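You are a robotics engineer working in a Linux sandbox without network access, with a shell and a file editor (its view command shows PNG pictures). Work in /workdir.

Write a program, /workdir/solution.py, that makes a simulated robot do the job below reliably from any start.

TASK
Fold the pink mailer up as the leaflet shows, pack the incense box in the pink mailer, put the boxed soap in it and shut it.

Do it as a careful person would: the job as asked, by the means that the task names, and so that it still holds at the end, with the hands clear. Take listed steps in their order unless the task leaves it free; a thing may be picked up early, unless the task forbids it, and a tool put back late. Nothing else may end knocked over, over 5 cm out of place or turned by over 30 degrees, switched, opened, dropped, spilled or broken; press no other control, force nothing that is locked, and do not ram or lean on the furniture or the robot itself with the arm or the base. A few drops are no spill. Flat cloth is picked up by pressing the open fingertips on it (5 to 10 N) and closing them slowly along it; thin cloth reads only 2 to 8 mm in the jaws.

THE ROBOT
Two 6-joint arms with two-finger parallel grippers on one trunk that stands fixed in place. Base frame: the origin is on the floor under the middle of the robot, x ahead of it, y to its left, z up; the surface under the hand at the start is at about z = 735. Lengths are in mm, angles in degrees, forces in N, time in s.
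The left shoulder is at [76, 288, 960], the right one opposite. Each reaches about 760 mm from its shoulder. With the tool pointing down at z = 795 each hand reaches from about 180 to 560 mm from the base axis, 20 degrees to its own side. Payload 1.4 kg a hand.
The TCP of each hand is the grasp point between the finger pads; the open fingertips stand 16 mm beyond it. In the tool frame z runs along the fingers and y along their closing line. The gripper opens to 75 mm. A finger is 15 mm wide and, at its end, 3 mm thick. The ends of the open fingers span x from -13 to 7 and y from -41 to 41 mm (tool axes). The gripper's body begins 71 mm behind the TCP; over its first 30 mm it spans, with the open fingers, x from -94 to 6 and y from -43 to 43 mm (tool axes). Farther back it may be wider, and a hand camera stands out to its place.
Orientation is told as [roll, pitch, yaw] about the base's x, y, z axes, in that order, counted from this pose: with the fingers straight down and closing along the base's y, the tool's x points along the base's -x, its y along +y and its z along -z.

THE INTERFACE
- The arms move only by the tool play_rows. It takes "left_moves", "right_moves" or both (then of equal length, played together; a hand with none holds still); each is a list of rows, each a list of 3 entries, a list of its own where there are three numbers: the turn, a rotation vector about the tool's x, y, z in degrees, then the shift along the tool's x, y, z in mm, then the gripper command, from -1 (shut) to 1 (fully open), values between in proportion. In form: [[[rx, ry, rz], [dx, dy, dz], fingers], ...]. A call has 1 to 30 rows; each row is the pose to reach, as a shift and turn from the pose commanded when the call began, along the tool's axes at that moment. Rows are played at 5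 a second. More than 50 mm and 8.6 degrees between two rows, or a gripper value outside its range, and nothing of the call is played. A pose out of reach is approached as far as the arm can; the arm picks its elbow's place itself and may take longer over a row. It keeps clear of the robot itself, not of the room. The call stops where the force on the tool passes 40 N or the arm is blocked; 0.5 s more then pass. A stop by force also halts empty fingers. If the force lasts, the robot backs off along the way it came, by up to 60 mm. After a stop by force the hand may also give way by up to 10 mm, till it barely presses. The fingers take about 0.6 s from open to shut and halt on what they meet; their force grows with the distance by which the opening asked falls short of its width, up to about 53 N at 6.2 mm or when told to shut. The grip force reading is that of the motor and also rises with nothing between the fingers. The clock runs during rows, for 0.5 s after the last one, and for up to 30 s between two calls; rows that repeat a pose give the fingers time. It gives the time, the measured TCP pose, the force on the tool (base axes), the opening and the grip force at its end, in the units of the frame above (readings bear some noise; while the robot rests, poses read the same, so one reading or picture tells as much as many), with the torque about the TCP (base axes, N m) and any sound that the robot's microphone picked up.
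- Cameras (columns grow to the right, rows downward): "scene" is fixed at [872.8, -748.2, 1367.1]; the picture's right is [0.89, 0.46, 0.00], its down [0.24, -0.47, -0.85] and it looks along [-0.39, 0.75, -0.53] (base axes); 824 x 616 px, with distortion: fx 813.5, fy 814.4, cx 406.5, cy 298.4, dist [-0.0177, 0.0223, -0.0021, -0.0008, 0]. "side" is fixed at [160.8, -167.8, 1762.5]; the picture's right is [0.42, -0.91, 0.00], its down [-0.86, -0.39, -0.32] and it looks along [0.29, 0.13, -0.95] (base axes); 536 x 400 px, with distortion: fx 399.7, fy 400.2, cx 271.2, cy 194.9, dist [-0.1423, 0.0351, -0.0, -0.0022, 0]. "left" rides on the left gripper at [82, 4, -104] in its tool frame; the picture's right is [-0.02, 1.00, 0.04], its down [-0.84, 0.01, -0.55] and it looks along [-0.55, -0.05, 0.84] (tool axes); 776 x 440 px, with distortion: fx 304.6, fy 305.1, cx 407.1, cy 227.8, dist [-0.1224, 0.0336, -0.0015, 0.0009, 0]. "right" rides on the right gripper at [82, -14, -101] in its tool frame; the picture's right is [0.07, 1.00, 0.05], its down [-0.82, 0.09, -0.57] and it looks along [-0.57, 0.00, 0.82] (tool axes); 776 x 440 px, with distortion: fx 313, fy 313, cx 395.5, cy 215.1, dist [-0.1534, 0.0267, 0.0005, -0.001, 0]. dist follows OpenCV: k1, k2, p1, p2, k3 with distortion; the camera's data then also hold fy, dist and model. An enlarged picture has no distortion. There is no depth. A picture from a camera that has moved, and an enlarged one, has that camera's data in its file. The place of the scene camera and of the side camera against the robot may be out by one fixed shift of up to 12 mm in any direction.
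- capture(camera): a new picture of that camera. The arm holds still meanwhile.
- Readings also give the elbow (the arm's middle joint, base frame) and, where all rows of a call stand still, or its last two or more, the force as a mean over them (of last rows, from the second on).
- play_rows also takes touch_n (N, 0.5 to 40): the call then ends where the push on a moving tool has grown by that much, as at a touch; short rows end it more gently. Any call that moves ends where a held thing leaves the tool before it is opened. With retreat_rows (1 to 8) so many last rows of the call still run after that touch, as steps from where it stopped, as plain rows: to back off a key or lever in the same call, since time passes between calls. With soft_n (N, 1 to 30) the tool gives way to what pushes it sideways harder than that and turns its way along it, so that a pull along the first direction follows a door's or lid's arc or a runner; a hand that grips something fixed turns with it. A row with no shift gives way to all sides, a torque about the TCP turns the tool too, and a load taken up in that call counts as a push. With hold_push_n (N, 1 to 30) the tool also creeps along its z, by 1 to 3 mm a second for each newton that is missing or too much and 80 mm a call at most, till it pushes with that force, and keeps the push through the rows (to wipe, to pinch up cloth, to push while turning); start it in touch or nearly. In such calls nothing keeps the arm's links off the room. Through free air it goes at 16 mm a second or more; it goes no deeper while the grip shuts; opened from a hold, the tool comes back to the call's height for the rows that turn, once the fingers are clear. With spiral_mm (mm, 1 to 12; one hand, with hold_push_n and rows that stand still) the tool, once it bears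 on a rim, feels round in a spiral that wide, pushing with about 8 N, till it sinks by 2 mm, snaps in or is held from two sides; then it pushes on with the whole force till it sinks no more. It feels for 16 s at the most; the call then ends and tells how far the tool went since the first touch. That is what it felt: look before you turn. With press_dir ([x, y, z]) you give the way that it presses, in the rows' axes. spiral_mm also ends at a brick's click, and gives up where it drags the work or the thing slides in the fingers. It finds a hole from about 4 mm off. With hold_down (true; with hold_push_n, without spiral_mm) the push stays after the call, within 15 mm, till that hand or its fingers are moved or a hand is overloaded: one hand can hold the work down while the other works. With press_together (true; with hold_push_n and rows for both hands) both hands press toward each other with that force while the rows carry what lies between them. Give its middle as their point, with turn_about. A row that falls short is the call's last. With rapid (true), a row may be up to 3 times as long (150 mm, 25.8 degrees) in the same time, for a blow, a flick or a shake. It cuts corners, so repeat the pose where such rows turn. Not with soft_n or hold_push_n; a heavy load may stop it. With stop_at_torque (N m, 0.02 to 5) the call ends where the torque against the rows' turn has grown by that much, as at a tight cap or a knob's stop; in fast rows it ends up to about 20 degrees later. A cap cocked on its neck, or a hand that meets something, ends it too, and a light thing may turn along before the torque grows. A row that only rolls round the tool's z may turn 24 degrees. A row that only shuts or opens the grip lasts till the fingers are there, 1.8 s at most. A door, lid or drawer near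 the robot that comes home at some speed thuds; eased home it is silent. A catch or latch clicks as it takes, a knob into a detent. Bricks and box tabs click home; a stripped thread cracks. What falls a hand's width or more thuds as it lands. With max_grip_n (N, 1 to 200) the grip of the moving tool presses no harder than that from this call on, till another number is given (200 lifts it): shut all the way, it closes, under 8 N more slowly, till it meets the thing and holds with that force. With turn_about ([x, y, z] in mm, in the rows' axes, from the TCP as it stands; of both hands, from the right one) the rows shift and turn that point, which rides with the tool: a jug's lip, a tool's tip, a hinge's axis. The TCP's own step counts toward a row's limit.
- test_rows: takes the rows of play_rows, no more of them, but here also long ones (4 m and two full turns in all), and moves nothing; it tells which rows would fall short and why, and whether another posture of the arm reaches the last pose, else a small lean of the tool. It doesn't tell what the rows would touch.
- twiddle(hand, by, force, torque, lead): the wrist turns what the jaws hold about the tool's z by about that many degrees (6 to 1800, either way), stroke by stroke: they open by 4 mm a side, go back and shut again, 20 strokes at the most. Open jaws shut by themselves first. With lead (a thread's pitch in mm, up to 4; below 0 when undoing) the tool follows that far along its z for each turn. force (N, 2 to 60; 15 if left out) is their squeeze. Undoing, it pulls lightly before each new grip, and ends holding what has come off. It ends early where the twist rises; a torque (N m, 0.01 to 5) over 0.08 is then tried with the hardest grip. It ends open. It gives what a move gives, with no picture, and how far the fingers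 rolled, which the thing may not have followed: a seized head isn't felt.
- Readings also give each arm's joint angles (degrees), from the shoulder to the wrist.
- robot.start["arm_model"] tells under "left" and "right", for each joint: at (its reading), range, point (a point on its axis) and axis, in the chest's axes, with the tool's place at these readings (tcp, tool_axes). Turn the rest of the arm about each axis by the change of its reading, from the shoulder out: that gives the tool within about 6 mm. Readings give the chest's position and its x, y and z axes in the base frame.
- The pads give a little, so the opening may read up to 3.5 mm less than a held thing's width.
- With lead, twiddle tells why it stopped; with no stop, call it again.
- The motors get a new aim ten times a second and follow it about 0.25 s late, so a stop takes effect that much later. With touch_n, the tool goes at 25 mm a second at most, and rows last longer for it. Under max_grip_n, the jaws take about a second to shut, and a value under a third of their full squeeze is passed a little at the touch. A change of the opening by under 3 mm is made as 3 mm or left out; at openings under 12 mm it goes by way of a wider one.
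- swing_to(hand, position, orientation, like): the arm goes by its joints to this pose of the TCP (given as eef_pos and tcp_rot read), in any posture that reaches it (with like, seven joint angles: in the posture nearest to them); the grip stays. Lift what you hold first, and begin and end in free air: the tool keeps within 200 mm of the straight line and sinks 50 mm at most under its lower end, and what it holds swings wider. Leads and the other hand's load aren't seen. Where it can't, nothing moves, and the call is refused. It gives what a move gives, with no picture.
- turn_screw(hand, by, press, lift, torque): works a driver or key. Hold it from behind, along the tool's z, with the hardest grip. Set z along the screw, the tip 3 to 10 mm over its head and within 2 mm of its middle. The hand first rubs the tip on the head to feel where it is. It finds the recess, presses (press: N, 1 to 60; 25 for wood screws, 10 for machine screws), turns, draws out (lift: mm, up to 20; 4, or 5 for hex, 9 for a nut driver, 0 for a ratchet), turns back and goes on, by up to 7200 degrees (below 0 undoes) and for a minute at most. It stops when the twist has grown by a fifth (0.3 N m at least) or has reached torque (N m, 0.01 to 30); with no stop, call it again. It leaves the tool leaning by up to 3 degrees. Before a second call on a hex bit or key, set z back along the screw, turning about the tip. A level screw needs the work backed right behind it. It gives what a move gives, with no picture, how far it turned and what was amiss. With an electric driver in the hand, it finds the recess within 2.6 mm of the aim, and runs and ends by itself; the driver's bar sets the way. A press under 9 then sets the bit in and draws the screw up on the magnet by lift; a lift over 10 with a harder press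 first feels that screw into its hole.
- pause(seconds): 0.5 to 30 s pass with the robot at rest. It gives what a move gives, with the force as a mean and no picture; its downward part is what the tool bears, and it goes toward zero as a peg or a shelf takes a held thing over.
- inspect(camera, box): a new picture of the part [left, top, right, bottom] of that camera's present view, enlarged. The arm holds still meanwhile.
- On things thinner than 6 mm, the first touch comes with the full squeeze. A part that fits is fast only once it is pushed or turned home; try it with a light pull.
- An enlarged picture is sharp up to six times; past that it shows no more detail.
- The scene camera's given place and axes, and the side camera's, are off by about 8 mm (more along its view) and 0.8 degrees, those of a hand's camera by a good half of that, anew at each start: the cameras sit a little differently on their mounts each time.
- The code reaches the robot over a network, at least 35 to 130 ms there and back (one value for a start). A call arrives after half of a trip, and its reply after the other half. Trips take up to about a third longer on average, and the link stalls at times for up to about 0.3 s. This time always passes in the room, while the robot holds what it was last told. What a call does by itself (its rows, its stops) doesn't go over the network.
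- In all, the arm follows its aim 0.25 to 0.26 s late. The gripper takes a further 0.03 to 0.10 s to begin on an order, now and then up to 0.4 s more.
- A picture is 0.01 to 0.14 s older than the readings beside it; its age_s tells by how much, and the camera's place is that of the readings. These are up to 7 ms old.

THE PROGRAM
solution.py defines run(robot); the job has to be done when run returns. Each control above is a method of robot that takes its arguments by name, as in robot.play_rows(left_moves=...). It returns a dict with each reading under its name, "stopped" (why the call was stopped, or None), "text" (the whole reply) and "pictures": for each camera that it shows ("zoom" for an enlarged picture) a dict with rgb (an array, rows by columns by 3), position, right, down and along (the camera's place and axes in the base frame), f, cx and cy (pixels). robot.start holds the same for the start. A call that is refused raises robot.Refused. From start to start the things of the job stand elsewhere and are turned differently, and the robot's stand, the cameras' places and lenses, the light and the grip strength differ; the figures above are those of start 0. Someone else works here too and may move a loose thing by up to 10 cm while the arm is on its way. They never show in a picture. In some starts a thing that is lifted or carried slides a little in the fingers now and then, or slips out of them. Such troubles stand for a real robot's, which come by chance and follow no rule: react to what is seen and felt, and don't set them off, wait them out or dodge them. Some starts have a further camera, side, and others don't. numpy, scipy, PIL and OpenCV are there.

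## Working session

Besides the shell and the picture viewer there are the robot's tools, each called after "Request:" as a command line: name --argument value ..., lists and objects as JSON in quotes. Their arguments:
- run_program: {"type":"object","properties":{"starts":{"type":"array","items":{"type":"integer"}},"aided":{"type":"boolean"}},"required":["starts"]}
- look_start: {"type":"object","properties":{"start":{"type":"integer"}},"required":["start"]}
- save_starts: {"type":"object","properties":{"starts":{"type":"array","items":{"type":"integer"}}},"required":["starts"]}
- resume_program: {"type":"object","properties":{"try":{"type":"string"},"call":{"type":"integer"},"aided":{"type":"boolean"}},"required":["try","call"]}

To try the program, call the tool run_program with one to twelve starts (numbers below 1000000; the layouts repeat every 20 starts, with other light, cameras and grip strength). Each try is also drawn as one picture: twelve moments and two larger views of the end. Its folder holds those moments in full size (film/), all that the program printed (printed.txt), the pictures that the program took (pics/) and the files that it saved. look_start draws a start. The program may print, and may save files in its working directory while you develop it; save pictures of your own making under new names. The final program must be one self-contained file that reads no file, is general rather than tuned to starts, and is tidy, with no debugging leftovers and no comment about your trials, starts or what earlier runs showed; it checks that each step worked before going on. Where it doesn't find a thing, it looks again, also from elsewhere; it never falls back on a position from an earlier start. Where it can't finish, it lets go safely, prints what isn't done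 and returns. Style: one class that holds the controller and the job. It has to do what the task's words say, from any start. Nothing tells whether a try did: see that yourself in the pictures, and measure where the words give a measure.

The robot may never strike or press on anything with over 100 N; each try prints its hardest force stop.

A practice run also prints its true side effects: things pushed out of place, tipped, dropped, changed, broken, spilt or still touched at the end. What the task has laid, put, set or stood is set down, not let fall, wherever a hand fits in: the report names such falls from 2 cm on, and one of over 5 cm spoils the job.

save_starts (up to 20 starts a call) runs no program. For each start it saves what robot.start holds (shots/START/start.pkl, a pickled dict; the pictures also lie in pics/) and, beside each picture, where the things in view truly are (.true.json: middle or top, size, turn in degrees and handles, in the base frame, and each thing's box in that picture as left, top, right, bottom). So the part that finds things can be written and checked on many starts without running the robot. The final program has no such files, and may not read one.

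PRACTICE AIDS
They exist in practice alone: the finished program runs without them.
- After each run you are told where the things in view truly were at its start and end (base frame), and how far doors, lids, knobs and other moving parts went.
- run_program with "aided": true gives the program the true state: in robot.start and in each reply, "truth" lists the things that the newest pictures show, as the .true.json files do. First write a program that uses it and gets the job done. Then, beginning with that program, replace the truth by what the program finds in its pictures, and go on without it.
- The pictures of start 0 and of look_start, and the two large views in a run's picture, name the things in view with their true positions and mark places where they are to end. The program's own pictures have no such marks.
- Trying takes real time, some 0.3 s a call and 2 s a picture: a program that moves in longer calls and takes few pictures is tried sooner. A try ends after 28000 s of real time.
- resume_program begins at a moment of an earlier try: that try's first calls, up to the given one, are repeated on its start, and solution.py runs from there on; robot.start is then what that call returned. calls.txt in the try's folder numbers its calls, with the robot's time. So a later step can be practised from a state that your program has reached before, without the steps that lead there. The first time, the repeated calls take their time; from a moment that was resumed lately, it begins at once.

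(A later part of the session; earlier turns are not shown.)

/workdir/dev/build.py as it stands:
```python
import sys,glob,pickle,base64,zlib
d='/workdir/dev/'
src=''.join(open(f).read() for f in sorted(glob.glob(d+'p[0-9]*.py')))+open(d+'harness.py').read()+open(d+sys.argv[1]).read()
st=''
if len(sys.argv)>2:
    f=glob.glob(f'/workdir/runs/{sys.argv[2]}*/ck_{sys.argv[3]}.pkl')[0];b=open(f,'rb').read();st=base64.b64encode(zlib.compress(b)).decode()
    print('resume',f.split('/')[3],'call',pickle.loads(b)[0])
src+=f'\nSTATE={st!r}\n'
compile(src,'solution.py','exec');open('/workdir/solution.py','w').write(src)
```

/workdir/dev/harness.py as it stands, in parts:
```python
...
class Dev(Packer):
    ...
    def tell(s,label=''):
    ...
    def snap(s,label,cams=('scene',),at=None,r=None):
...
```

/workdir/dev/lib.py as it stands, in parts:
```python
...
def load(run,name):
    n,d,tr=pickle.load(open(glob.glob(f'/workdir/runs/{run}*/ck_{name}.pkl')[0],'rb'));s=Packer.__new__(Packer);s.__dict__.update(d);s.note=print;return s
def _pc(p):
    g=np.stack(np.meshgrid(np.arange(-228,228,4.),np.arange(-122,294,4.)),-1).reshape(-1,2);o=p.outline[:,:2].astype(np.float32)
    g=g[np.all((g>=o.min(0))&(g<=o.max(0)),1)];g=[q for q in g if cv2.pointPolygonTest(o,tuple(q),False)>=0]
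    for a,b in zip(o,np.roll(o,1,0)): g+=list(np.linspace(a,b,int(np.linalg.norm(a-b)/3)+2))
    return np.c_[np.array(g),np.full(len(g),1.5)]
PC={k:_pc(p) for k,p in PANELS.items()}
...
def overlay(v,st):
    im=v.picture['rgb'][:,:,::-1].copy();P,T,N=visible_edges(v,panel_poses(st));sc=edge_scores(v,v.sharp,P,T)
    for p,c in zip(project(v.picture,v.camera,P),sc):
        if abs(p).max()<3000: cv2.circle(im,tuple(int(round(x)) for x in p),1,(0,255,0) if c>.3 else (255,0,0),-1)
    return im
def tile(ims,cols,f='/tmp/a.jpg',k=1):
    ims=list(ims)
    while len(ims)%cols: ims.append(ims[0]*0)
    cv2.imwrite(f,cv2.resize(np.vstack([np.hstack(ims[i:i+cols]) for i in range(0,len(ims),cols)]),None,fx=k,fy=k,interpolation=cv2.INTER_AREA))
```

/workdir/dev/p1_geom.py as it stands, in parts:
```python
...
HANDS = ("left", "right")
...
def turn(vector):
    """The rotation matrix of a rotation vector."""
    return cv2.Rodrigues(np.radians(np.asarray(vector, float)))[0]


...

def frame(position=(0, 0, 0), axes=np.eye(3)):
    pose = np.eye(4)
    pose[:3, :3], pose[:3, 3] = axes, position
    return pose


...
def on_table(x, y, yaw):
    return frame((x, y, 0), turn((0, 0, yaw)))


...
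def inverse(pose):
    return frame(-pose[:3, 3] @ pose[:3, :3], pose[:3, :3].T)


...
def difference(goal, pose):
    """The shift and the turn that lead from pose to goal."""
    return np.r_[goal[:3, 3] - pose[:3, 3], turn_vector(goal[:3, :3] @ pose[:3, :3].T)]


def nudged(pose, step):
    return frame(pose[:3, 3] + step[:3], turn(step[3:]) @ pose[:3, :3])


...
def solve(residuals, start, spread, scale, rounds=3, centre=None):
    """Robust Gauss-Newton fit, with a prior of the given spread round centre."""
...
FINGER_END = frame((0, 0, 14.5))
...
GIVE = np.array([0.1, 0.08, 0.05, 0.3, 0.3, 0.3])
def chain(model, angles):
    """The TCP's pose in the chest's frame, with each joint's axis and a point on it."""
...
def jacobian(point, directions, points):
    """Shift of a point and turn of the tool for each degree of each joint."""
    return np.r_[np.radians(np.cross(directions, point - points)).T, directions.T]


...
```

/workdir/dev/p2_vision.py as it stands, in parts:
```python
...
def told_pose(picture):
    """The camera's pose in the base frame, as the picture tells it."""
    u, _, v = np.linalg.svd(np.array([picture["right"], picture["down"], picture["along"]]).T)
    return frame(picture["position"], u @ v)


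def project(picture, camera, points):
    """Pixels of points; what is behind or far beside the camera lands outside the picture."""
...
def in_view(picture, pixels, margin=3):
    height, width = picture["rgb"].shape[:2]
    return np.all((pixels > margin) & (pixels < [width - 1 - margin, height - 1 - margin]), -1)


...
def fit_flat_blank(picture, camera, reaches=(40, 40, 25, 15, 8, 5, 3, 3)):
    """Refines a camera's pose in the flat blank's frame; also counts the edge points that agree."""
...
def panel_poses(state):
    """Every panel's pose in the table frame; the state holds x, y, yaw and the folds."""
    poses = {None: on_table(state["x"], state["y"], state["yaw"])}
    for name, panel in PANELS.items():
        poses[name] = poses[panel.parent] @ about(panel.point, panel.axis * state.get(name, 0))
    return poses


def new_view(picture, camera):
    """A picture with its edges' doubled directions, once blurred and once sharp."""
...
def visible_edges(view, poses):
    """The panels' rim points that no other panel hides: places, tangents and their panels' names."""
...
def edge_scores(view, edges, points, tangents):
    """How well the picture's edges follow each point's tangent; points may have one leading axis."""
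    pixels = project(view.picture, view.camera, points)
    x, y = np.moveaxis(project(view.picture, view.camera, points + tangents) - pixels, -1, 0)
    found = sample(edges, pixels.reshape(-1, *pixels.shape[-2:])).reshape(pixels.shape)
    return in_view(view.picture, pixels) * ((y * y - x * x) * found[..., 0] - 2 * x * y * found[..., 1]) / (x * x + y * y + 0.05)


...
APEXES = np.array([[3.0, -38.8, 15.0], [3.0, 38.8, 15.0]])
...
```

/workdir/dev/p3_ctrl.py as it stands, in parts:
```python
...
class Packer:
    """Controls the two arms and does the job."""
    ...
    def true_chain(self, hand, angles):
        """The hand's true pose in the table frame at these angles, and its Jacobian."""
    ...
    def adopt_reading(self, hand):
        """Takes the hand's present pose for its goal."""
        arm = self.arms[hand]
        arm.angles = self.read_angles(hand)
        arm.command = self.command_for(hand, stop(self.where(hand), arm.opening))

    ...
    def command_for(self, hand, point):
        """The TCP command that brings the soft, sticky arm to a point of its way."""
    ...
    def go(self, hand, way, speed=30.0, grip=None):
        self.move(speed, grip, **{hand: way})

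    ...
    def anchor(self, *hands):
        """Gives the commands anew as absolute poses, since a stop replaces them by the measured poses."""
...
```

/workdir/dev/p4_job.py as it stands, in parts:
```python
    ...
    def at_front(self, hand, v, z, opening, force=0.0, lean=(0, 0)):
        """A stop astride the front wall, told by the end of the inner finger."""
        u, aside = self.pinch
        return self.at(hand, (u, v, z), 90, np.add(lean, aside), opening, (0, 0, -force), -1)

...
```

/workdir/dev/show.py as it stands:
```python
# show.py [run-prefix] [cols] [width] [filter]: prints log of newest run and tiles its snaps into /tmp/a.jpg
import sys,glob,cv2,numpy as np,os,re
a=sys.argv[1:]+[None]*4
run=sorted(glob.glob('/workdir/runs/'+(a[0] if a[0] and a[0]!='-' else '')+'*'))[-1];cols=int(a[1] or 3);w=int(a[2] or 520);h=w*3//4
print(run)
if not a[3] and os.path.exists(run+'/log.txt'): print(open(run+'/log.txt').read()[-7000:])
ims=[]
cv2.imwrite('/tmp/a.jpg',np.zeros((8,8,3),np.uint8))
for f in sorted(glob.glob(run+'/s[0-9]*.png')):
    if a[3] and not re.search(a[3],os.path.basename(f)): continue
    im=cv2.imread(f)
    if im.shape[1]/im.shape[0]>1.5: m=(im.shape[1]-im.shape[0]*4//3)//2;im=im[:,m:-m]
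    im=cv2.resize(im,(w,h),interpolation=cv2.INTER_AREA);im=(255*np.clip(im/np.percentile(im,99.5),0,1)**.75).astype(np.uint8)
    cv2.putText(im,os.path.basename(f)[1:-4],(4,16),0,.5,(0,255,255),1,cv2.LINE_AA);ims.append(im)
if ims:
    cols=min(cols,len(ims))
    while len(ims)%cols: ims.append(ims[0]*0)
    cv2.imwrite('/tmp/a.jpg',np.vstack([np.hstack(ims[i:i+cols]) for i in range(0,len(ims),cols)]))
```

View /workdir/runs/061_start8/film.png

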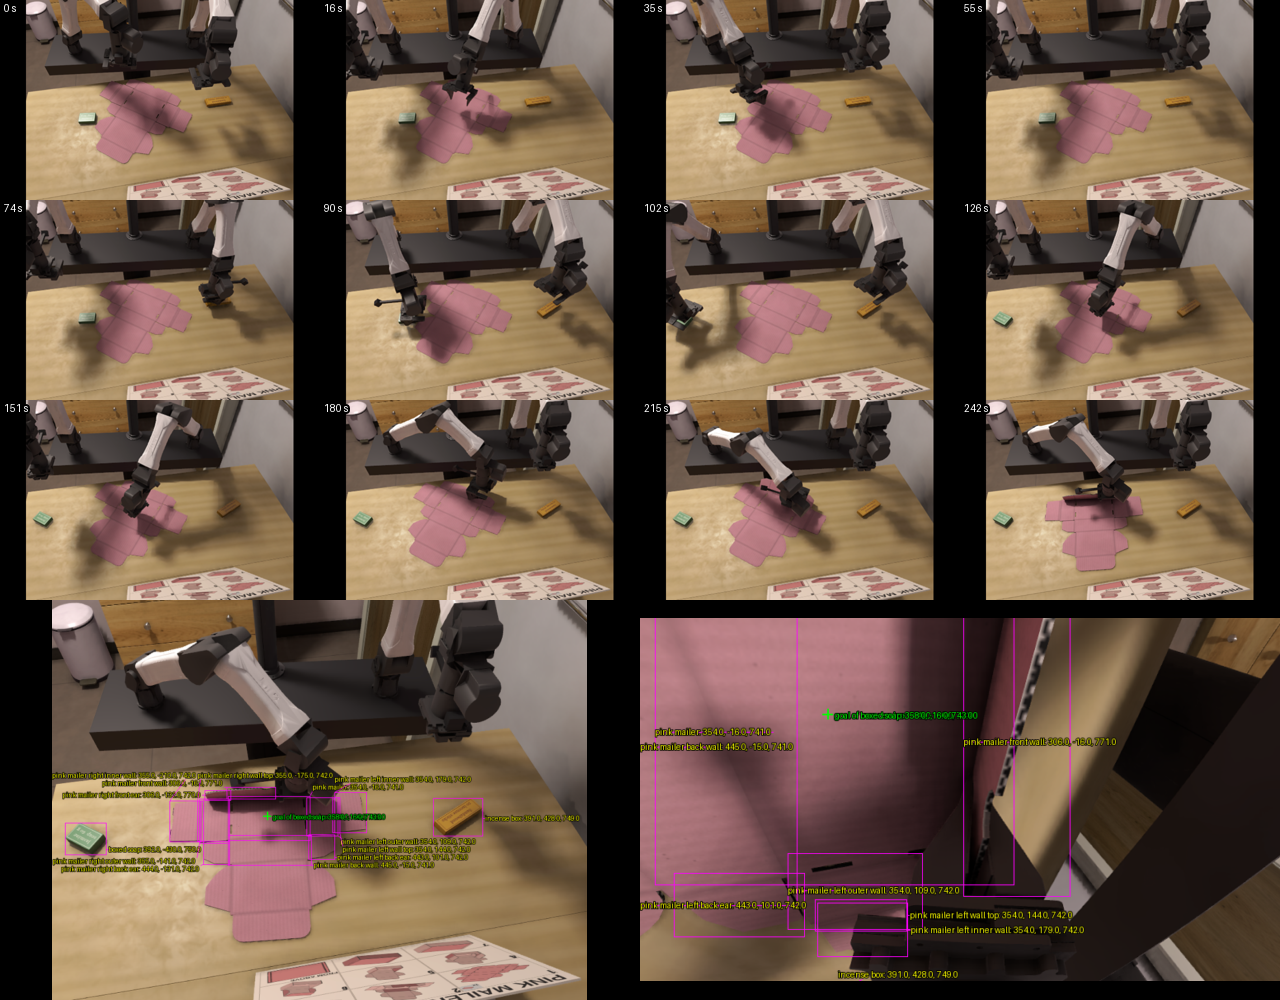

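```bash
cd /workdir; sed -n '170,182p' runs/061_start8/calls.txt | cut -c1-330; grep -h "^calibration\|^views" runs/061_start{18,13,1,8}/log.txt | cut -c1-300; cat > /tmp/t.py <<'E'
exec(open('/workdir/dev/lib.py').read())
s=load('061_start8','aside');s.mailer=on_table(345,0,-90)
for u in (30,-30):
  s.pinch=u,(0,0);q=s.arms['right'].angles
  for lean in (0,20,32,45,56):
    p=s.at_front('right', -58 + lean / 12, 4, 0, 6, (np.interp(lean,(20,45),(0,28)), lean));s.command_for('right',p);a=s.arms['right']
    print(u,lean,a.angles.round(),(a.aim-a.angles).round(1))
ims=[]
for f in ['061_start9/item005','061_start9/item012','061_start13/item003','061_start13/item006']:
    d=pickle.load(open(f'/workdir/runs/{f}.pkl','rb'));p,c=d['pics'][0];ims.append(cv2.resize(cv2.imdecode(p['rgb'],1)[:,:,::-1],(776,440)))
tile(ims,2,k=.7)
E
python3 /tmp/t.py; head -16 runs/061_start13/log.txt | grep item
```

```text
170 226.3 s play_rows
171 230.5 s play_rows
172 231.9 s play_rows
173 234.1 s play_rows
174 235.0 s play_rows
175 236.0 s play_rows
176 236.9 s play_rows
177 237.9 s play_rows
178 240.3 s play_rows
179 241.1 s swing_to
180 241.9 s swing_to
views [418, 275, 255, 291, 239, 411, 321, 380, 259, 309, 266, 250, 356, 369] {'left': [array([320.3, 230.3]), array([479.4, 201.5])], 'right': [array([260.4, 202.8]), array([439. , 203.2])]}
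calibration 1.89 [-0.33, -1.52, 2.0, 397.02, 173.2, -175.33, -3.99, 0.78, 0.45, 4.45, -0.2, -0.99, 0.1, 0.02, 0.02, 0.37, 0.38, 0.3, -6.02, -0.83, 3.8, 0.45, 0.1, 0.2, 3.59, -0.68, 0.8, -5.28, -0.83, 1.93, 0.1, 0.1, 0.06, 0.1, 0.45, 0.3, -4.1, 2.88, 2.48, -0.5, -0.37, 0.28]
views [386, 297, 306, 261, 237, 358, 383, 418, 246, 396, 310, 355, 431, 381] {'left': [array([323. , 199.9]), array([484.2, 188.2])], 'right': [array([334.3, 196.8]), array([470.9, 202. ])]}
calibration 1.63 [-0.19, -0.99, 11.1, 334.08, -22.34, -51.72, 0.16, 0.1, -0.06, 0.98, 0.84, -1.87, 0.1, 0.06, 0.04, 0.35, 0.45, 0.3, 2.84, -2.23, -0.39, 0.07, -0.15, 0.23, -0.24, 0.39, 0.03, 0.53, -1.12, 3.0, 0.1, 0.06, 0.01, 0.23, 0.45, 0.3, 4.72, 0.96, -6.55, -0.26, 0.25, 0.26]
views [449, 270, 319, 332, 292, 449, 326, 453, 296, 272, 273, 285, 387, 320] {'left': [array([313.4, 184.3]), array([463.3, 167.2])], 'right': [array([311.7, 197.8]), array([464.4, 222.4])]}
calibration 1.63 [-0.13, -0.91, 7.81, 475.7, -150.93, 17.02, 0.14, 0.21, -0.25, 0.16, 0.54, -0.18, 0.1, 0.05, 0.03, 0.22, 0.4, 0.3, -0.78, -1.9, -2.92, -0.06, 0.15, -0.12, -0.36, -0.36, 0.7, -0.83, -2.11, -2.31, 0.1, 0.07, 0.01, 0.11, 0.24, 0.3, -5.74, -1.66, 4.01, -0.13, 0.23, -0.08]
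views [359, 205, 317, 269, 208, 363, 379, 382, 275, 312, 286, 266, 354, 344] {'left': [array([302. , 181.3]), array([468.5, 163.8])], 'right': [array([326.1, 178.9]), array([481. , 198.8])]}
calibration 1.58 [-0.02, -0.94, -2.5, 333.17, 33.76, -121.56, 0.3, -0.3, 0.24, -0.26, 1.43, 3.32, 0.1, 0.09, 0.03, 0.26, 0.42, 0.3, 3.05, -2.55, -3.63, -0.37, -0.07, 0.16, 0.6, -0.04, 0.27, -0.28, 1.9, 3.66, 0.1, 0.06, 0.02, 0.24, 0.39, 0.3, 9.68, -7.72, -8.97, -0.19, -0.1, 0.56]
30 0 [ 53.  41. 101.  38.  87. -40.] [ 0.4  1.8  0.5 -1.3 -1.2  0.3]
30 20 [ 46.  53.  81.  60.  73. -49.] [-0.3  1.8 -0.2 -2.7  0.2 -0.7]
30 32 [ 39.  55.  81.  61.  57. -55.] [-0.3  1.8 -0.2 -2.9  1.7 -1. ]
30 45 [ 31.  61.  78.  66.  41. -61.] [-0.3  1.7 -0.4 -3.5  3.  -1.2]
30 56 [ 30.  74.  60.  85.  37. -67.] [-0.3  1.7 -0.5 -4.8  2.8 -1.4]
-30 0 [ 58.  50.  84.  46.  87. -35.] [ 0.4  1.3  0.5 -1.3 -0.6  0.3]
-30 20 [ 51.  63.  61.  69.  72. -44.] [-0.3  2.  -0.1 -2.6  0.4 -0.7]
-30 32 [ 44.  63.  64.  66.  55. -49.] [-0.3  1.6  0.4 -3.1  2.  -1. ]
-30 45 [ 38.  66.  66.  66.  38. -52.] [-0.3  1.9  0.3 -3.3  3.4 -1.2]
-30 56 [ 36.  79.  46.  85.  33. -58.] [-0.3  1.9 -0.3 -3.9  3.4 -1.4]
item2 left incense box [ 0.  -1.4  0.2]
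item3 left incense box [ 1.2 -2.7  0.8]
item4 left boxed soap None
item5 right boxed soap [ 3.   2.8 -0.5]
item6 right boxed soap [ 1.5  4.6 -0.5]
item7 right boxed soap [2.2 3.2 0.6]
```

View /tmp/a.jpg

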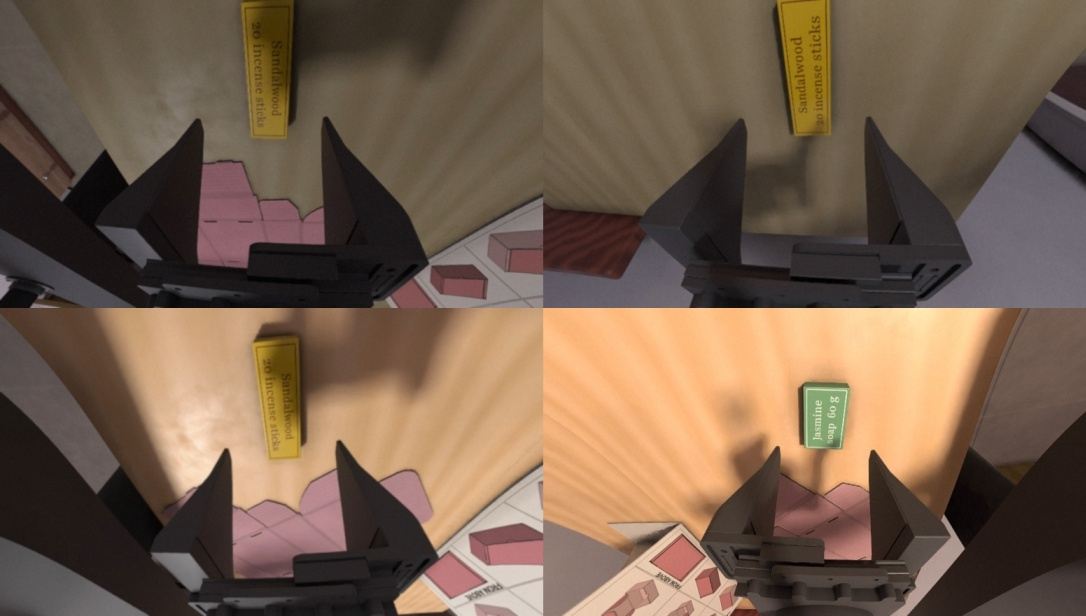

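```bash
cd /workdir; grep gripped runs/061_start13/log.txt | cut -c1-200; cat > dev/e1.py <<'E'
def experiment(s):
    s.reading=s.robot.start; s.mailer=on_table(345,0,-90); s.pinch=-30,(0,0); h='right'
    for k in HANDS: s.arms[k].opening=0; s.adopt_reading(k)
    s.anchor(*HANDS); s.snap('a!',('scene','right','side'),(-30,-50,40),110)
    s.go(h,s.at_front(h,-58,4,0,6),5); s.tell('0')
    for lean in (7,14,20,24,28,32):
        s.go(h,s.at_front(h, -58 + lean / 12, 4, 0, 6, (np.interp(lean,(20,45),(0,28)), lean)),5); s.tell(str(lean))
    s.snap('b',('scene','right','side'),(-30,-50,40),110)
E
python3 dev/build.py e1.py 061_start8 aside
```

```text
gripped | L -248.5,206.9,5.5 e -3.0,-2.3,-1.5 F 1,0,-0 w34.9 g11
gripped | L -317.9,322.6,109.1 e -1.4,1.6,-0.9 F -1,-0,-1 w74.9 g0 | R 237.9,-159.2,5.6 e -1.5,-0.2,-1.4 F 0,-0,-0 w0.0 g0
gripped | R 328.4,-130.4,6.0 e 0.1,-1.1,-1.0 F 1,-0,1 w45.8 g8
resume 061_start8 call 88
```

Request:
resume_program --try "061_start8" --call 177 --aided true

```text
start 8: the program ran to its end; ended at 248 s after 15 calls; force stops 0; side effects: mailer front is still touched; picture: runs/062_start8/film.png
truly, at the start (base frame, mm): pink mailer middle [336.0, 33.0, 741.0], turned -122.0 degrees; incense box middle [346.0, 387.0, 749.0], turned -84.0 degrees; pink mailer inside top [339.0, 31.0, 743.0], turned -122.0 degrees; boxed soap middle [401.0, -228.0, 750.0], turned -91.0 degrees; pink mailer right outer wall middle [271.0, -73.0, 741.0], turned to -0.0 degrees (shut 90.0, open 0.0); pink mailer right wall top middle [252.0, -103.0, 741.0], turned to 0.0 degrees (shut 90.0, open 0.0); pink mailer right front ear middle [199.0, -19.0, 741.0], turned to -0.0 degrees (shut 90.0, open 0.0); pink mailer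 right inner wall middle [234.0, -132.0, 741.0], turned to 0.0 degrees (shut 90.0, open 0.0); pink mailer left inner wall middle [438.0, 199.0, 741.0], turned to 0.0 degrees (shut 90.0, open 0.0); pink mailer right back ear middle [351.0, -112.0, 741.0], turned to 0.0 degrees (shut 90.0, open 0.0); pink mailer left wall top middle [420.0, 169.0, 741.0], turned to 0.0 degrees (shut 90.0, open 0.0); pink mailer left front ear middle [321.0, 179.0, 741.0], turned to -0.0 degrees (shut 90.0, open 0.0); pink mailer front wall middle [259.0, 80.0, 741.0], turned to 0.0 degrees (shut 90.0, open 0.0); pink mailer left outer wall middle [401.0, 140.0, 741.0], turned to -0.0 degrees (shut 90.0, open 0.0); pink mailer back wall middle [413.0, -14.0, 741.0], turned to -0.0 degrees (shut 90.0, open 0.0); pink mailer right lid wing middle [434.0, -151.0, 741.0], turned to 0.0 degrees (shut 90.0, open 0.0)
truly, at the end (base frame, mm): pink mailer middle [379.0, 5.0, 741.0], turned -91.0 degrees; incense box middle [391.0, 428.0, 749.0], turned -60.0 degrees; pink mailer inside top [383.0, 5.0, 743.0], turned -91.0 degrees; boxed soap middle [392.0, -430.0, 750.0], turned -120.0 degrees; pink mailer front wall middle [332.0, 6.0, 770.0], turned to 113.5 degrees (shut 90.0, open 0.0); pink mailer left front ear middle [334.0, 122.0, 769.0], turned to 0.0 degrees (shut 90.0, open 0.0); pink mailer left outer wall middle [381.0, 130.0, 742.0], turned to 0.5 degrees (shut 90.0, open 0.0); pink mailer left wall top middle [381.0, 165.0, 742.0], turned to -0.0 degrees (shut 90.0, open 0.0); pink mailer back wall middle [470.0, 4.0, 742.0], turned to -0.0 degrees (shut 90.0, open 0.0); pink mailer right front ear middle [330.0, -110.0, 769.0], turned to 0.0 degrees (shut 90.0, open 0.0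); pink mailer left back ear middle [470.0, 120.0, 742.0], turned to 0.5 degrees (shut 90.0, open 0.0); pink mailer right outer wall middle [377.0, -120.0, 742.0], turned to 0.0 degrees (shut 90.0, open 0.0); pink mailer left inner wall middle [382.0, 199.0, 742.0], turned to 0.0 degrees (shut 90.0, open 0.0); pink mailer right wall top middle [377.0, -155.0, 742.0], turned to -0.0 degrees (shut 90.0, open 0.0); pink mailer right back ear middle [466.0, -112.0, 742.0], turned to 0.0 degrees (shut 90.0, open 0.0); pink mailer lid middle [558.0, 3.0, 741.0], turned to 0.0 degrees (shut 90.0, open 0.0)
truly, parts that move: pink mailer right outer wall turns from 90 (shut) to 0 (open) degrees: -0 at the start, -0 to 0.5 on the way, 0 at the end; pink mailer right wall top turns from 90 (shut) to 0 (open) degrees: 0 at the start, 0 to 0 on the way, -0 at the end; pink mailer right front ear turns from 90 (shut) to 0 (open) degrees: -0 at the start, -0 to -0 on the way, 0 at the end; pink mailer right inner wall turns from 90 (shut) to 0 (open) degrees: 0 at the start, 0 to 0 on the way, -0 at the end; pink mailer left inner wall turns from 90 (shut) to 0 (open) degrees: 0 at the start, 0 to 0 on the way, 0 at the end; pink mailer right back ear turns from 90 (shut) to 0 (open) degrees: 0 at the start, 0 to 0 on the way, 0 at the end; pink mailer left wall top turns from 90 (shut) to 0 (open) degrees: 0 at the start, 0 to 0 on the way, -0 at the end; pink mailer left front ear turns from 90 (shut) to 0 (open) degrees: -0 at the start, -0 to -0 on the way, 0 at the end
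```

```bash
cd /workdir; python3 dev/show.py - 3 500
```

```text
/workdir/runs/062_start8
a! [379, 5, 742] y-91 t0 F:82 | R -39.7,-30.8,30.3 e -3.0,10.2,8.0 F -2,1,0 w7.6 g6
0 [379, 5, 741] y-91 t0 | R -40.2,-33.7,27.8 e -10.2,24.3,23.8 F 2,-0,14 w2.7 g22
7 F:88 | R -40.7,-31.0,28.4 e -10.7,26.4,24.4 F -0,0,12 w2.7 g22
14 F:95 | R -41.2,-28.0,28.4 e -11.2,28.9,24.4 F 1,1,12 w2.7 g22
20 F:101 | R -41.2,-25.1,27.9 e -11.2,31.3,23.9 F 2,1,13 w2.7 g21
24 F:105 | R -41.8,-23.3,27.0 e -11.8,32.7,23.0 F -0,1,11 w2.7 g22
28 F:109 | R -43.1,-21.0,25.7 e -13.1,34.6,21.7 F -1,3,12 w2.7 g21
32 F:113 | R -43.8,-19.4,24.3 e -13.8,35.9,20.3 F -0,7,15 w2.7 g21
b
real time 30 calls 103
```

View /tmp/a.jpg

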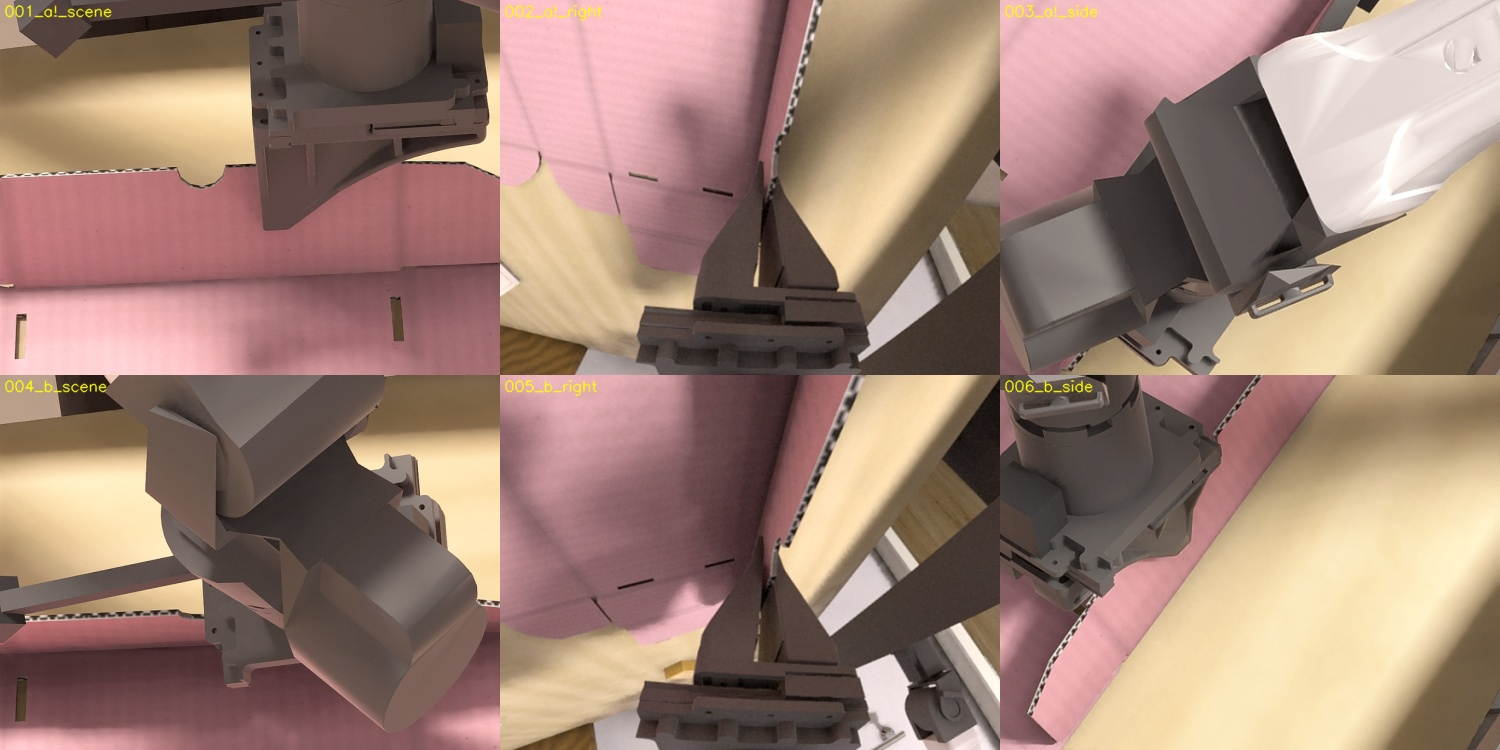

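```bash
cd /workdir; ls runs/061_start18/pics | head -12; cat > /tmp/t.py <<'E'
exec(open('/workdir/dev/lib.py').read())
import json
D={}
for st in (1,8,9,13,18):
    s=load(f'061_start{st}','cal');print(st,[s.arms[h].trim.round(1) for h in HANDS])
    st0=pickle.load(open(f'/workdir/shots/{st}/start.pkl','rb'));p0=Packer(SimpleNamespace(start=st0))
    V=[]
    for f in sorted(glob.glob(f'/workdir/runs/061_start{st}/pics/*.png')):
        h=f[:-4].split('_')[-1]
        if h not in HANDS or '/000_' in f or len(V)>=14: continue
        j=json.load(open(f[:-3]+'json'));p=dict(st0['pictures'][h]);p.update({k:np.array(j[k]) for k in ('position','right','down','along')});p['rgb']=cv2.imread(f)[:,:,::-1]
        a=p0.arms[h];tool=inverse(p0.chest)@told_pose(p)@inverse(a.camera)@inverse(FINGER_END);q=np.array([45,45,80,50,90,0.])
        for _ in range(40):
            T,d,pt=chain(a.model,q);stp=np.linalg.solve(jacobian(T[:3,3],d,pt),difference(tool,T));q+=stp/max(1,abs(stp).max()/10)
        seen,n=fit_flat_blank(p,inverse(s.mailer)@s.true_chain(h,q)[0]@s.arms[h].camera)
        V.append(SimpleNamespace(hand=h,angles=q,camera=seen,n=n))
    tr=pickle.load(open(f'/workdir/runs/061_start{st}/ck_cal.pkl','rb'))[2]['pink mailer']
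    ap=eval(open(f'/workdir/runs/061_start{st}/log.txt').readline().split('] ',1)[1].replace('array','np.array'))
    D[st]=(V,tr,ap);print([v.n for v in V])
pickle.dump(D,open('/tmp/cal.pkl','wb'))
for n in ('aside','front','back','left','square','ears'): s=load('061_start13',n);print(n,[s.arms[h].trim.round(1) for h in HANDS])
E
python3 /tmp/t.py
```

```text
000_left.json
000_left.png
000_right.json
000_right.png
000_scene.json
000_scene.png
000_side.json
000_side.png
007_left.json
007_left.png
010_left.json
010_left.png
1 [array([-0.2,  0.3, -0.5,  0.4, -0.1,  0.1]), array([-0. , -0. ,  0.2, -0.3,  0. , -0.1])]
[450, 270, 318, 332, 292, 448, 328, 453, 297, 271, 273, 285, 386, 320]
8 [array([ 0.1,  0.2, -0.3,  0.2, -0.1,  0.3]), array([-0.2, -0. , -0.2,  0.1, -0.1, -0.3])]
[359, 205, 319, 267, 208, 363, 377, 381, 276, 313, 286, 265, 354, 345]
9 [array([-0.2, -0.1, -0.3,  0.4, -0.2,  0. ]), array([-0.1, -0.1,  0.1, -0. , -0.2,  0.2])]
[368, 245, 298, 261, 204, 322, 310, 378, 183, 231, 325, 252, 343, 324]
13 [array([-0.1,  0.2, -0.4,  0.3, -0. ,  0. ]), array([-0.2,  0.2, -0.2,  0.2, -0.2,  0. ])]
[386, 297, 306, 261, 239, 358, 383, 418, 246, 395, 310, 356, 431, 380]
18 [array([ 0.2, -0.1, -0.3,  0.1, -0. ,  0.1]), array([-0.1,  0.2, -0.2,  0.5, -0.2,  0.1])]
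[418, 275, 255, 291, 239, 412, 319, 380, 259, 309, 266, 250, 356, 369]
aside [array([-0. ,  0. ,  0. , -0.1,  0.1, -0. ]), array([-0.3, -0.1,  0.2, -0.4, -0.2, -0.1])]
front [array([ 0.1,  0. ,  0.5, -0.2, -0.9, -0.4]), array([-0.3, -0.1,  0.2, -0.4, -0.2, -0.1])]
back [array([ 0.1,  0. ,  0.5, -0.2, -0.9, -0.4]), array([-0.1,  0.1, -0.4,  0.1, -0.2, -0.1])]
left [array([ 0.1,  0.1, -0.3,  0.4,  0.1, -0.4]), array([-0. ,  0.1,  0.1,  0.9,  0.8,  0. ])]
square [array([ 0.1,  0.1, -0.3,  0.4,  0.1, -0.4]), array([ 0. ,  0.1, -0.1,  0. ,  0. ,  0.2])]
ears [array([ 0.1,  0.1, -0.3,  0.4,  0.1, -0.4]), array([ 0. ,  0.1, -0.1,  0. ,  0. ,  0.2])]
```

```bash
cd /workdir; cat > /tmp/t.py <<'E'
exec(open('/workdir/dev/lib.py').read())
D=pickle.load(open('/tmp/cal.pkl','rb'))
def fit(st,base=0.01,tool=0.01,j=0.7,pin=False,jw=2.,rot=0.01,camr=.5):
    V,tr,ap=D[st];s=Packer(SimpleNamespace(start=pickle.load(open(f'/workdir/shots/{st}/start.pkl','rb'))));cams={h:s.arms[h].camera for h in HANDS}
    def misses(x):
        s.levelling,s.mailer=x[:3],on_table(*x[3:6]);R=[];E={}
        for h,p in zip(HANDS,x[6:].reshape(2,27)):
            a=s.arms[h];a.offsets,a.give,a.camera=p[:6],p[6:12],nudged(cams[h],p[12:18]);E[h]=p[18:]
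            px=project(s.lenses[h],FINGER_END@a.camera,APEXES);R+=[(a-b)/.4 for a,b in zip(px,ap[h])]
        for v in V:
            e=E[v.hand];R.append(difference(s.mailer@v.camera@inverse(s.arms[v.hand].camera),frame(e[:3])@s.true_chain(v.hand,v.angles)[0]@frame(e[3:6],turn(e[6:])))/np.repeat([.45,.12],3))
        return np.concatenate(R)
    x0=np.r_[0,-.75,735-(tr['centre'][2]-1.5),tr['centre'][:2],tr['yaw'],np.tile(np.r_[[0]*6,GIVE,[0]*15],2)]
    sp=np.r_[.3,.5,10,(.5,.5,.3) if pin else (50,50,10),np.tile(np.repeat([j,jw,.06,.25,3.5,camr,base,tool,rot],3),2)]
    x=solve(misses,x0,sp,30.,2);x=solve(misses,x,sp,2.5,2,x0);r=misses(x)
    print(st,'rms %.2f'%np.sqrt(np.mean(r**2)),(x-x0)[:6])
    for p in x[6:].reshape(2,27): print('    ',p[:6],p[12:18],*[p[k:k+3] for k,w in ((18,base),(21,tool),(24,rot)) if w>.1])
for st in (18,9): fit(st);fit(st,base=15,tool=10,rot=3,pin=True,j=2,jw=3)
for st in (8,13,1): fit(st,base=15,tool=10,rot=3,pin=True,j=2,jw=3)
E
python3 /tmp/t.py
```

```text
18 rms 2.18 [ -0.4  -0.7   4.8 -16.2  24.2   3.7]
     [-4.   0.7  0.6  4.3 -0.1 -1. ] [-6.2 -0.6  4.3  0.6  0.1  0.2]
     [ 3.6 -0.5  1.1 -5.8 -0.9  1.9] [-4.3  3.2  2.9 -0.4 -0.4  0.3]
18 rms 1.06 [-0.5 -0.7  3.9 -0.   0.   0.1]
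     [-0.4  1.4  0.4  4.1 -0.  -0.6] [-8.5 -2.4  8.2  0.1 -0.1 -0. ] [24.2 -3.   5.4] [ 3.7  1.  -1. ] [0.5 0.2 0.6]
     [ 0.1  0.8 -0.2 -5.4 -0.9  1. ] [-6.7  2.9  5.4 -0.4 -0.1  0.3] [-15.8  -6.    3.3] [ 3.4  0.4 -0.5] [-0.  -0.2  1. ]
9 rms 2.08 [ -0.1  -0.1   1.  -13.   -8.8  -1.6]
     [ 1.9 -0.6  0.5 -0.   0.1 -2.1] [ 0.6  4.2  1.6 -0.3 -0.3 -0.3]
     [-1.8  0.6  0.5  4.1 -0.4 -1.6] [-3.2  2.3 -0.3  0.3 -0.7  0.2]
9 rms 1.00 [-0.1 -0.   1.7 -0.   0.  -0. ]
     [ 0.3 -0.2  0.6 -0.4  0.1 -1. ] [-2.2  4.7  4.4 -0.2  0.  -0.2] [ 4.9 -0.1  2.8] [ 3.1  0.9 -0.9] [-0.1 -0.3  1. ]
     [-0.3  0.7  0.   4.4 -0.4 -0.8] [-6.6  1.3  2.9 -0.  -0.2 -0. ] [21.3 -0.2  1.1] [ 3.9 -0.6 -0.6] [ 0.3 -0.5 -0.8]
8 rms 0.84 [-0.1 -0.2  2.3 -0.  -0.   0. ]
     [ 0.9  0.5 -0.1 -0.6  1.5  1.9] [ 0.1 -1.7  0.1 -0.1  0.   0.3] [3.8 3.  4.2] [ 4.3 -1.5 -1.2] [-0.2  0.1 -1.7]
     [ 0.1 -0.1  0.3 -0.4  1.9  1.8] [ 6.5 -7.2 -6.1  0.1  0.1  0.5] [0.3 1.7 1. ] [ 3.8  1.  -2.1] [-0.2 -0.2  1.8]
13 rms 1.04 [-0.2 -0.2  2.  -0.   0.   0. ]
     [ 0.4  1.1 -0.5  0.8  0.8 -1. ] [-0.2 -2.6  2.8  0.1  0.1  0.2] [ 7.1 -1.2  4.5] [ 2.8  1.4 -0.4] [-0.  -0.3  0.9]
     [-0.5  0.5 -0.2  0.8 -1.1  1.6] [ 2.1  0.9 -2.1 -0.2  0.   0.2] [ 6.6 -2.5 -0. ] [ 3.5  1.5 -3.2] [-0.1  0.1  1.5]
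1 rms 1.03 [-0.1 -0.1  1.1 -0.   0.  -0. ]
     [-0.1  0.1 -0.7  0.5  0.4 -0.2] [-2.7 -1.6  0.8  0.1 -0.1 -0. ] [ 0.8 -3.3 -0.7] [ 2.4  0.7 -1.9] [-0.2  0.2  0.1]
     [-0.4 -0.1  0.6 -1.  -2.  -1.3] [-7.8 -1.3  7.9  0.2 -0.1 -0. ] [ 1.2 -2.7  3.3] [ 3.2 -1.4 -1.2] [-0.3  0.3 -1.2]
```

```bash
cd /workdir; sed -i 's/^APEXES = .*/APEXES = np.array([[6.2, -38.8, 13.9], [6.2, 38.8, 13.9]])/' dev/p2_vision.py; python3 - <<'E'
s=open('/tmp/t.py').read()
s=s[:s.index('for st in (18,9)')].replace("np.tile(np.repeat([j,jw,.06,.25,3.5,camr,base,tool,rot],3),2)","np.tile(np.r_[.4,.7,.7,3,2,2,np.repeat([.06,.25,3.5,camr],3),15,4,4,np.repeat([tool,rot],3)],2)")
s+="for st in (18,9,8,13,1): fit(st,base=15)\n"
open('/tmp/t.py','w').write(s)
E
python3 /tmp/t.py
```

```text
18 rms 1.13 [-0.6 -0.6  6.  -4.2  3.3 -0.1]
     [-0.2  0.7  0.6  4.2 -0.  -1.1] [-5.5 -1.2  6.6  0.6  0.1  0. ] [21.1  1.2  1.3]
     [-0.   0.4  0.1 -5.4 -0.9  1.9] [-3.   2.9  4.6 -0.4 -0.4  0.4] [-20.7  -1.2  -0.4]
9 rms 1.05 [ -0.1  -0.    2.6 -12.9   1.5   0.2]
     [ 0.1 -0.1  0.5 -0.3  0.2 -2.1] [ 1.5  4.6  3.7 -0.2 -0.3 -0.3] [-9.3 -0.1  1.6]
     [-0.   0.4  0.1  4.4 -0.4 -1.6] [-2.2  2.1  2.1  0.3 -0.7  0.1] [10.4  0.1 -1.2]
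8 rms 0.91 [-0.  -0.2  4.4 -1.9 -0.4  0.5]
     [ 0.5  0.3 -0.1 -0.5  1.5  3.5] [ 3.5 -2.5 -1.7 -0.4  0.1  0.1] [-0.3  0.7  1. ]
     [ 0.5  0.   0.2 -0.4  1.9  3.4] [10.4 -7.8 -7.4 -0.1 -0.1  0.6] [ 0.5 -0.7 -0.3]
13 rms 1.11 [-0.2 -0.2  3.7 -6.4  4.3  0.4]
     [-0.   0.6 -0.2  0.9  0.8 -2.1] [ 3.3 -2.7  2.5  0.1 -0.2  0. ] [-0.9  0.6  1.3]
     [-0.1  0.5 -0.3  0.8 -1.1  3.1] [ 5.3  0.6 -4.  -0.3  0.2  0.1] [ 1.4 -0.6 -0.7]
1 rms 1.07 [-0.1 -0.1  2.8 -0.8  4.2  0.1]
     [-0.3  0.1 -0.5  0.3  0.5 -0.5] [-0.1 -2.2 -0.5 -0.1  0.1 -0.2] [-0.9 -0.1 -0.9]
     [-0.3 -0.1  0.5 -0.9 -2.  -2.4] [-5.1 -2.1  6.4 -0.2  0.2 -0.1] [0.9 0.1 1.4]
```

```bash
cd /workdir; grep -n "APEXES" dev/p*.py; python3 - <<'E'
s=open('/tmp/t.py').read()
s=s.replace("(x-x0)[:6])","(x-x0)[:6],r[:8],np.sqrt((r[8:].reshape(-1,6)**2).mean(0)))")
s=s[:s.index('for st in (18,9')]+"""
for A in [(3,38.8,15),(6.2,38.8,13.9),(6.2,38.8,15.5)]:
    APEXES=np.array([A,A])*[[1,-1,1],[1,1,1]];print(A)
    for st in (9,1): fit(st,base=15,tool=10)
"""
open('/tmp/t2.py','w').write(s)
E
python3 /tmp/t2.py
```

```text
dev/p2_vision.py:223:APEXES = np.array([[6.2, -38.8, 13.9], [6.2, 38.8, 13.9]])
dev/p3_ctrl.py:266:            guesses = project(self.lenses[hand], FINGER_END @ self.arms[hand].camera, APEXES)
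dev/p3_ctrl.py:286:                pixels = project(self.lenses[hand], FINGER_END @ arm.camera, APEXES)
(3, 38.8, 15)
9 rms 1.01 [ -0.1  -0.    3.1 -12.9   1.6   0.3] [ 0.2  0.1 -0.1 -0.1  0.2 -0.1 -0.1  0.2] [1.4 1.4 0.8 0.7 0.5 1.2]
     [ 0.  -0.1  0.5 -0.3  0.1 -2. ] [-1.6  4.6  4.7 -0.2 -0.3 -0.2] [-9.4 -0.1  1.3] [ 3.1  0.1 -0.9]
     [-0.   0.5  0.1  4.4 -0.3 -1.7] [-5.6  2.1  3.4  0.3 -0.7  0.1] [10.5  0.  -0.8] [ 3.9  0.2 -0.6]
1 rms 1.04 [-0.1 -0.1  2.2 -0.7  4.4  0.2] [ 0.1  0.1 -0.1 -0.1  0.3  0.2 -0.3 -0.2] [1.  1.8 0.7 0.6 0.7 1.2]
     [-0.2  0.1 -0.5  0.4  0.5 -0.3] [-3.1 -2.2  0.4 -0.1  0.1 -0.1] [-0.9 -0.2 -1.6] [ 2.4  0.5 -1.9]
     [-0.2 -0.   0.4 -0.9 -2.  -2.2] [-8.4 -2.2  7.6 -0.2  0.2 -0.2] [0.9 0.1 2. ] [ 3.3 -0.5 -1.3]
(6.2, 38.8, 13.9)
9 rms 1.01 [ -0.1  -0.    3.1 -12.8   1.6   0.3] [ 0.1  0.1 -0.  -0.2  0.1 -0.1 -0.1  0.2] [1.4 1.4 0.8 0.6 0.5 1.2]
     [ 0.  -0.1  0.5 -0.3  0.2 -2. ] [ 1.5  4.6  3.7 -0.2 -0.3 -0.2] [-9.4 -0.1  1.3] [-0.1  0.1  0.1]
     [-0.   0.5  0.1  4.4 -0.3 -1.7] [-2.4  2.1  2.3  0.3 -0.7  0.1] [10.5  0.1 -0.8] [0.7 0.2 0.5]
1 rms 1.04 [-0.1 -0.1  2.2 -0.7  4.4  0.2] [-0.   0.1 -0.  -0.1  0.2  0.2 -0.2 -0.2] [1.  1.8 0.7 0.6 0.7 1.2]
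     [-0.2  0.1 -0.5  0.4  0.5 -0.3] [ 0.  -2.2 -0.6 -0.1  0.1 -0.1] [-0.9 -0.2 -1.6] [-0.8  0.5 -0.9]
     [-0.2 -0.   0.4 -0.9 -2.  -2.2] [-5.3 -2.2  6.6 -0.2  0.2 -0.2] [0.9 0.2 2. ] [ 0.1 -0.5 -0.2]
(6.2, 38.8, 15.5)
9 rms 1.01 [ -0.1  -0.    3.1 -12.8   1.6   0.3] [ 0.1  0.1 -0.  -0.2  0.1 -0.2 -0.1  0.2] [1.4 1.4 0.8 0.6 0.5 1.2]
     [ 0.  -0.1  0.5 -0.3  0.2 -2. ] [ 1.6  4.6  5.2 -0.2 -0.3 -0.2] [-9.4 -0.1  1.3] [-0.1  0.1 -1.4]
     [-0.   0.5  0.1  4.4 -0.3 -1.7] [-2.4  2.1  3.9  0.3 -0.7  0.1] [10.5  0.1 -0.8] [ 0.7  0.2 -1.1]
1 rms 1.04 [-0.1 -0.1  2.2 -0.7  4.4  0.2] [ 0.   0.1 -0.1 -0.1  0.2  0.2 -0.3 -0.2] [1.  1.8 0.7 0.6 0.7 1.2]
     [-0.2  0.1 -0.5  0.4  0.5 -0.3] [ 0.  -2.2  1.  -0.1  0.1 -0.1] [-0.9 -0.2 -1.6] [-0.8  0.5 -2.4]
     [-0.2 -0.   0.4 -0.9 -2.  -2.2] [-5.2 -2.2  8.2 -0.2  0.2 -0.2] [0.9 0.2 2. ] [ 0.1 -0.5 -1.8]
```

```bash
cd /workdir; cat >> dev/lib.py <<'E'
def lookload(f):
    d=pickle.load(open(f,'rb'));d['views']=[new_view(dict(p,rgb=cv2.imdecode(p['rgb'],1)),c) for p,c in d['pics']];return d
def quality(v,st,names=None):
    P,T,N=visible_edges(v,panel_poses(st));k=in_view(v.picture,project(v.picture,v.camera,P))
    if names: k&=np.isin(N,names)
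    return edge_scores(v,v.sharp,P,T)[k].sum()/max(1,k.sum())
E
cat > /tmp/t.py <<'E'
exec(open('/workdir/dev/lib.py').read())
for st,ks in ((1,(8,9,12)),(18,(8,9,12)),(8,(8,13)),(13,(10,14,17,20,25,27,29,32,34,38))):
    for k in ks:
        d=lookload(f'/workdir/runs/061_start{st}/look{k:03d}.pkl');print(st,k,[round(float(quality(v,d['fit'])),2) for v in d['views']])
d=lookload('/workdir/runs/061_start13/look032.pkl')
tile([cv2.resize(overlay(v,d['fit']),(776,500)) for v in d['views']],2)
E
python3 /tmp/t.py
```

```text
1 8 [0.31, 0.36, 0.33, 0.34]
1 9 [0.07, 0.07, 0.14, 0.09]
1 12 [0.01, 0.07, 0.09]
18 8 [0.25, 0.38, 0.38, 0.35]
18 9 [0.08, 0.15, 0.17, 0.15]
18 12 [0.11, 0.11, 0.08]
8 8 [0.41, 0.37, 0.39, 0.35]
8 13 [0.39, 0.28, 0.34]
13 10 [0.32, 0.38, 0.34, 0.36]
13 14 [0.21, 0.23, 0.27]
13 17 [0.31, 0.36, 0.35, 0.38]
13 20 [0.33, 0.26, 0.27]
13 25 [0.27, 0.26, 0.31, 0.38]
13 27 [0.25, 0.24, 0.26]
13 29 [0.25, 0.25, 0.23]
13 32 [0.23, 0.29, 0.31, 0.34]
13 34 [0.24, 0.22, 0.34]
13 38 [0.24, 0.23, 0.34]
```

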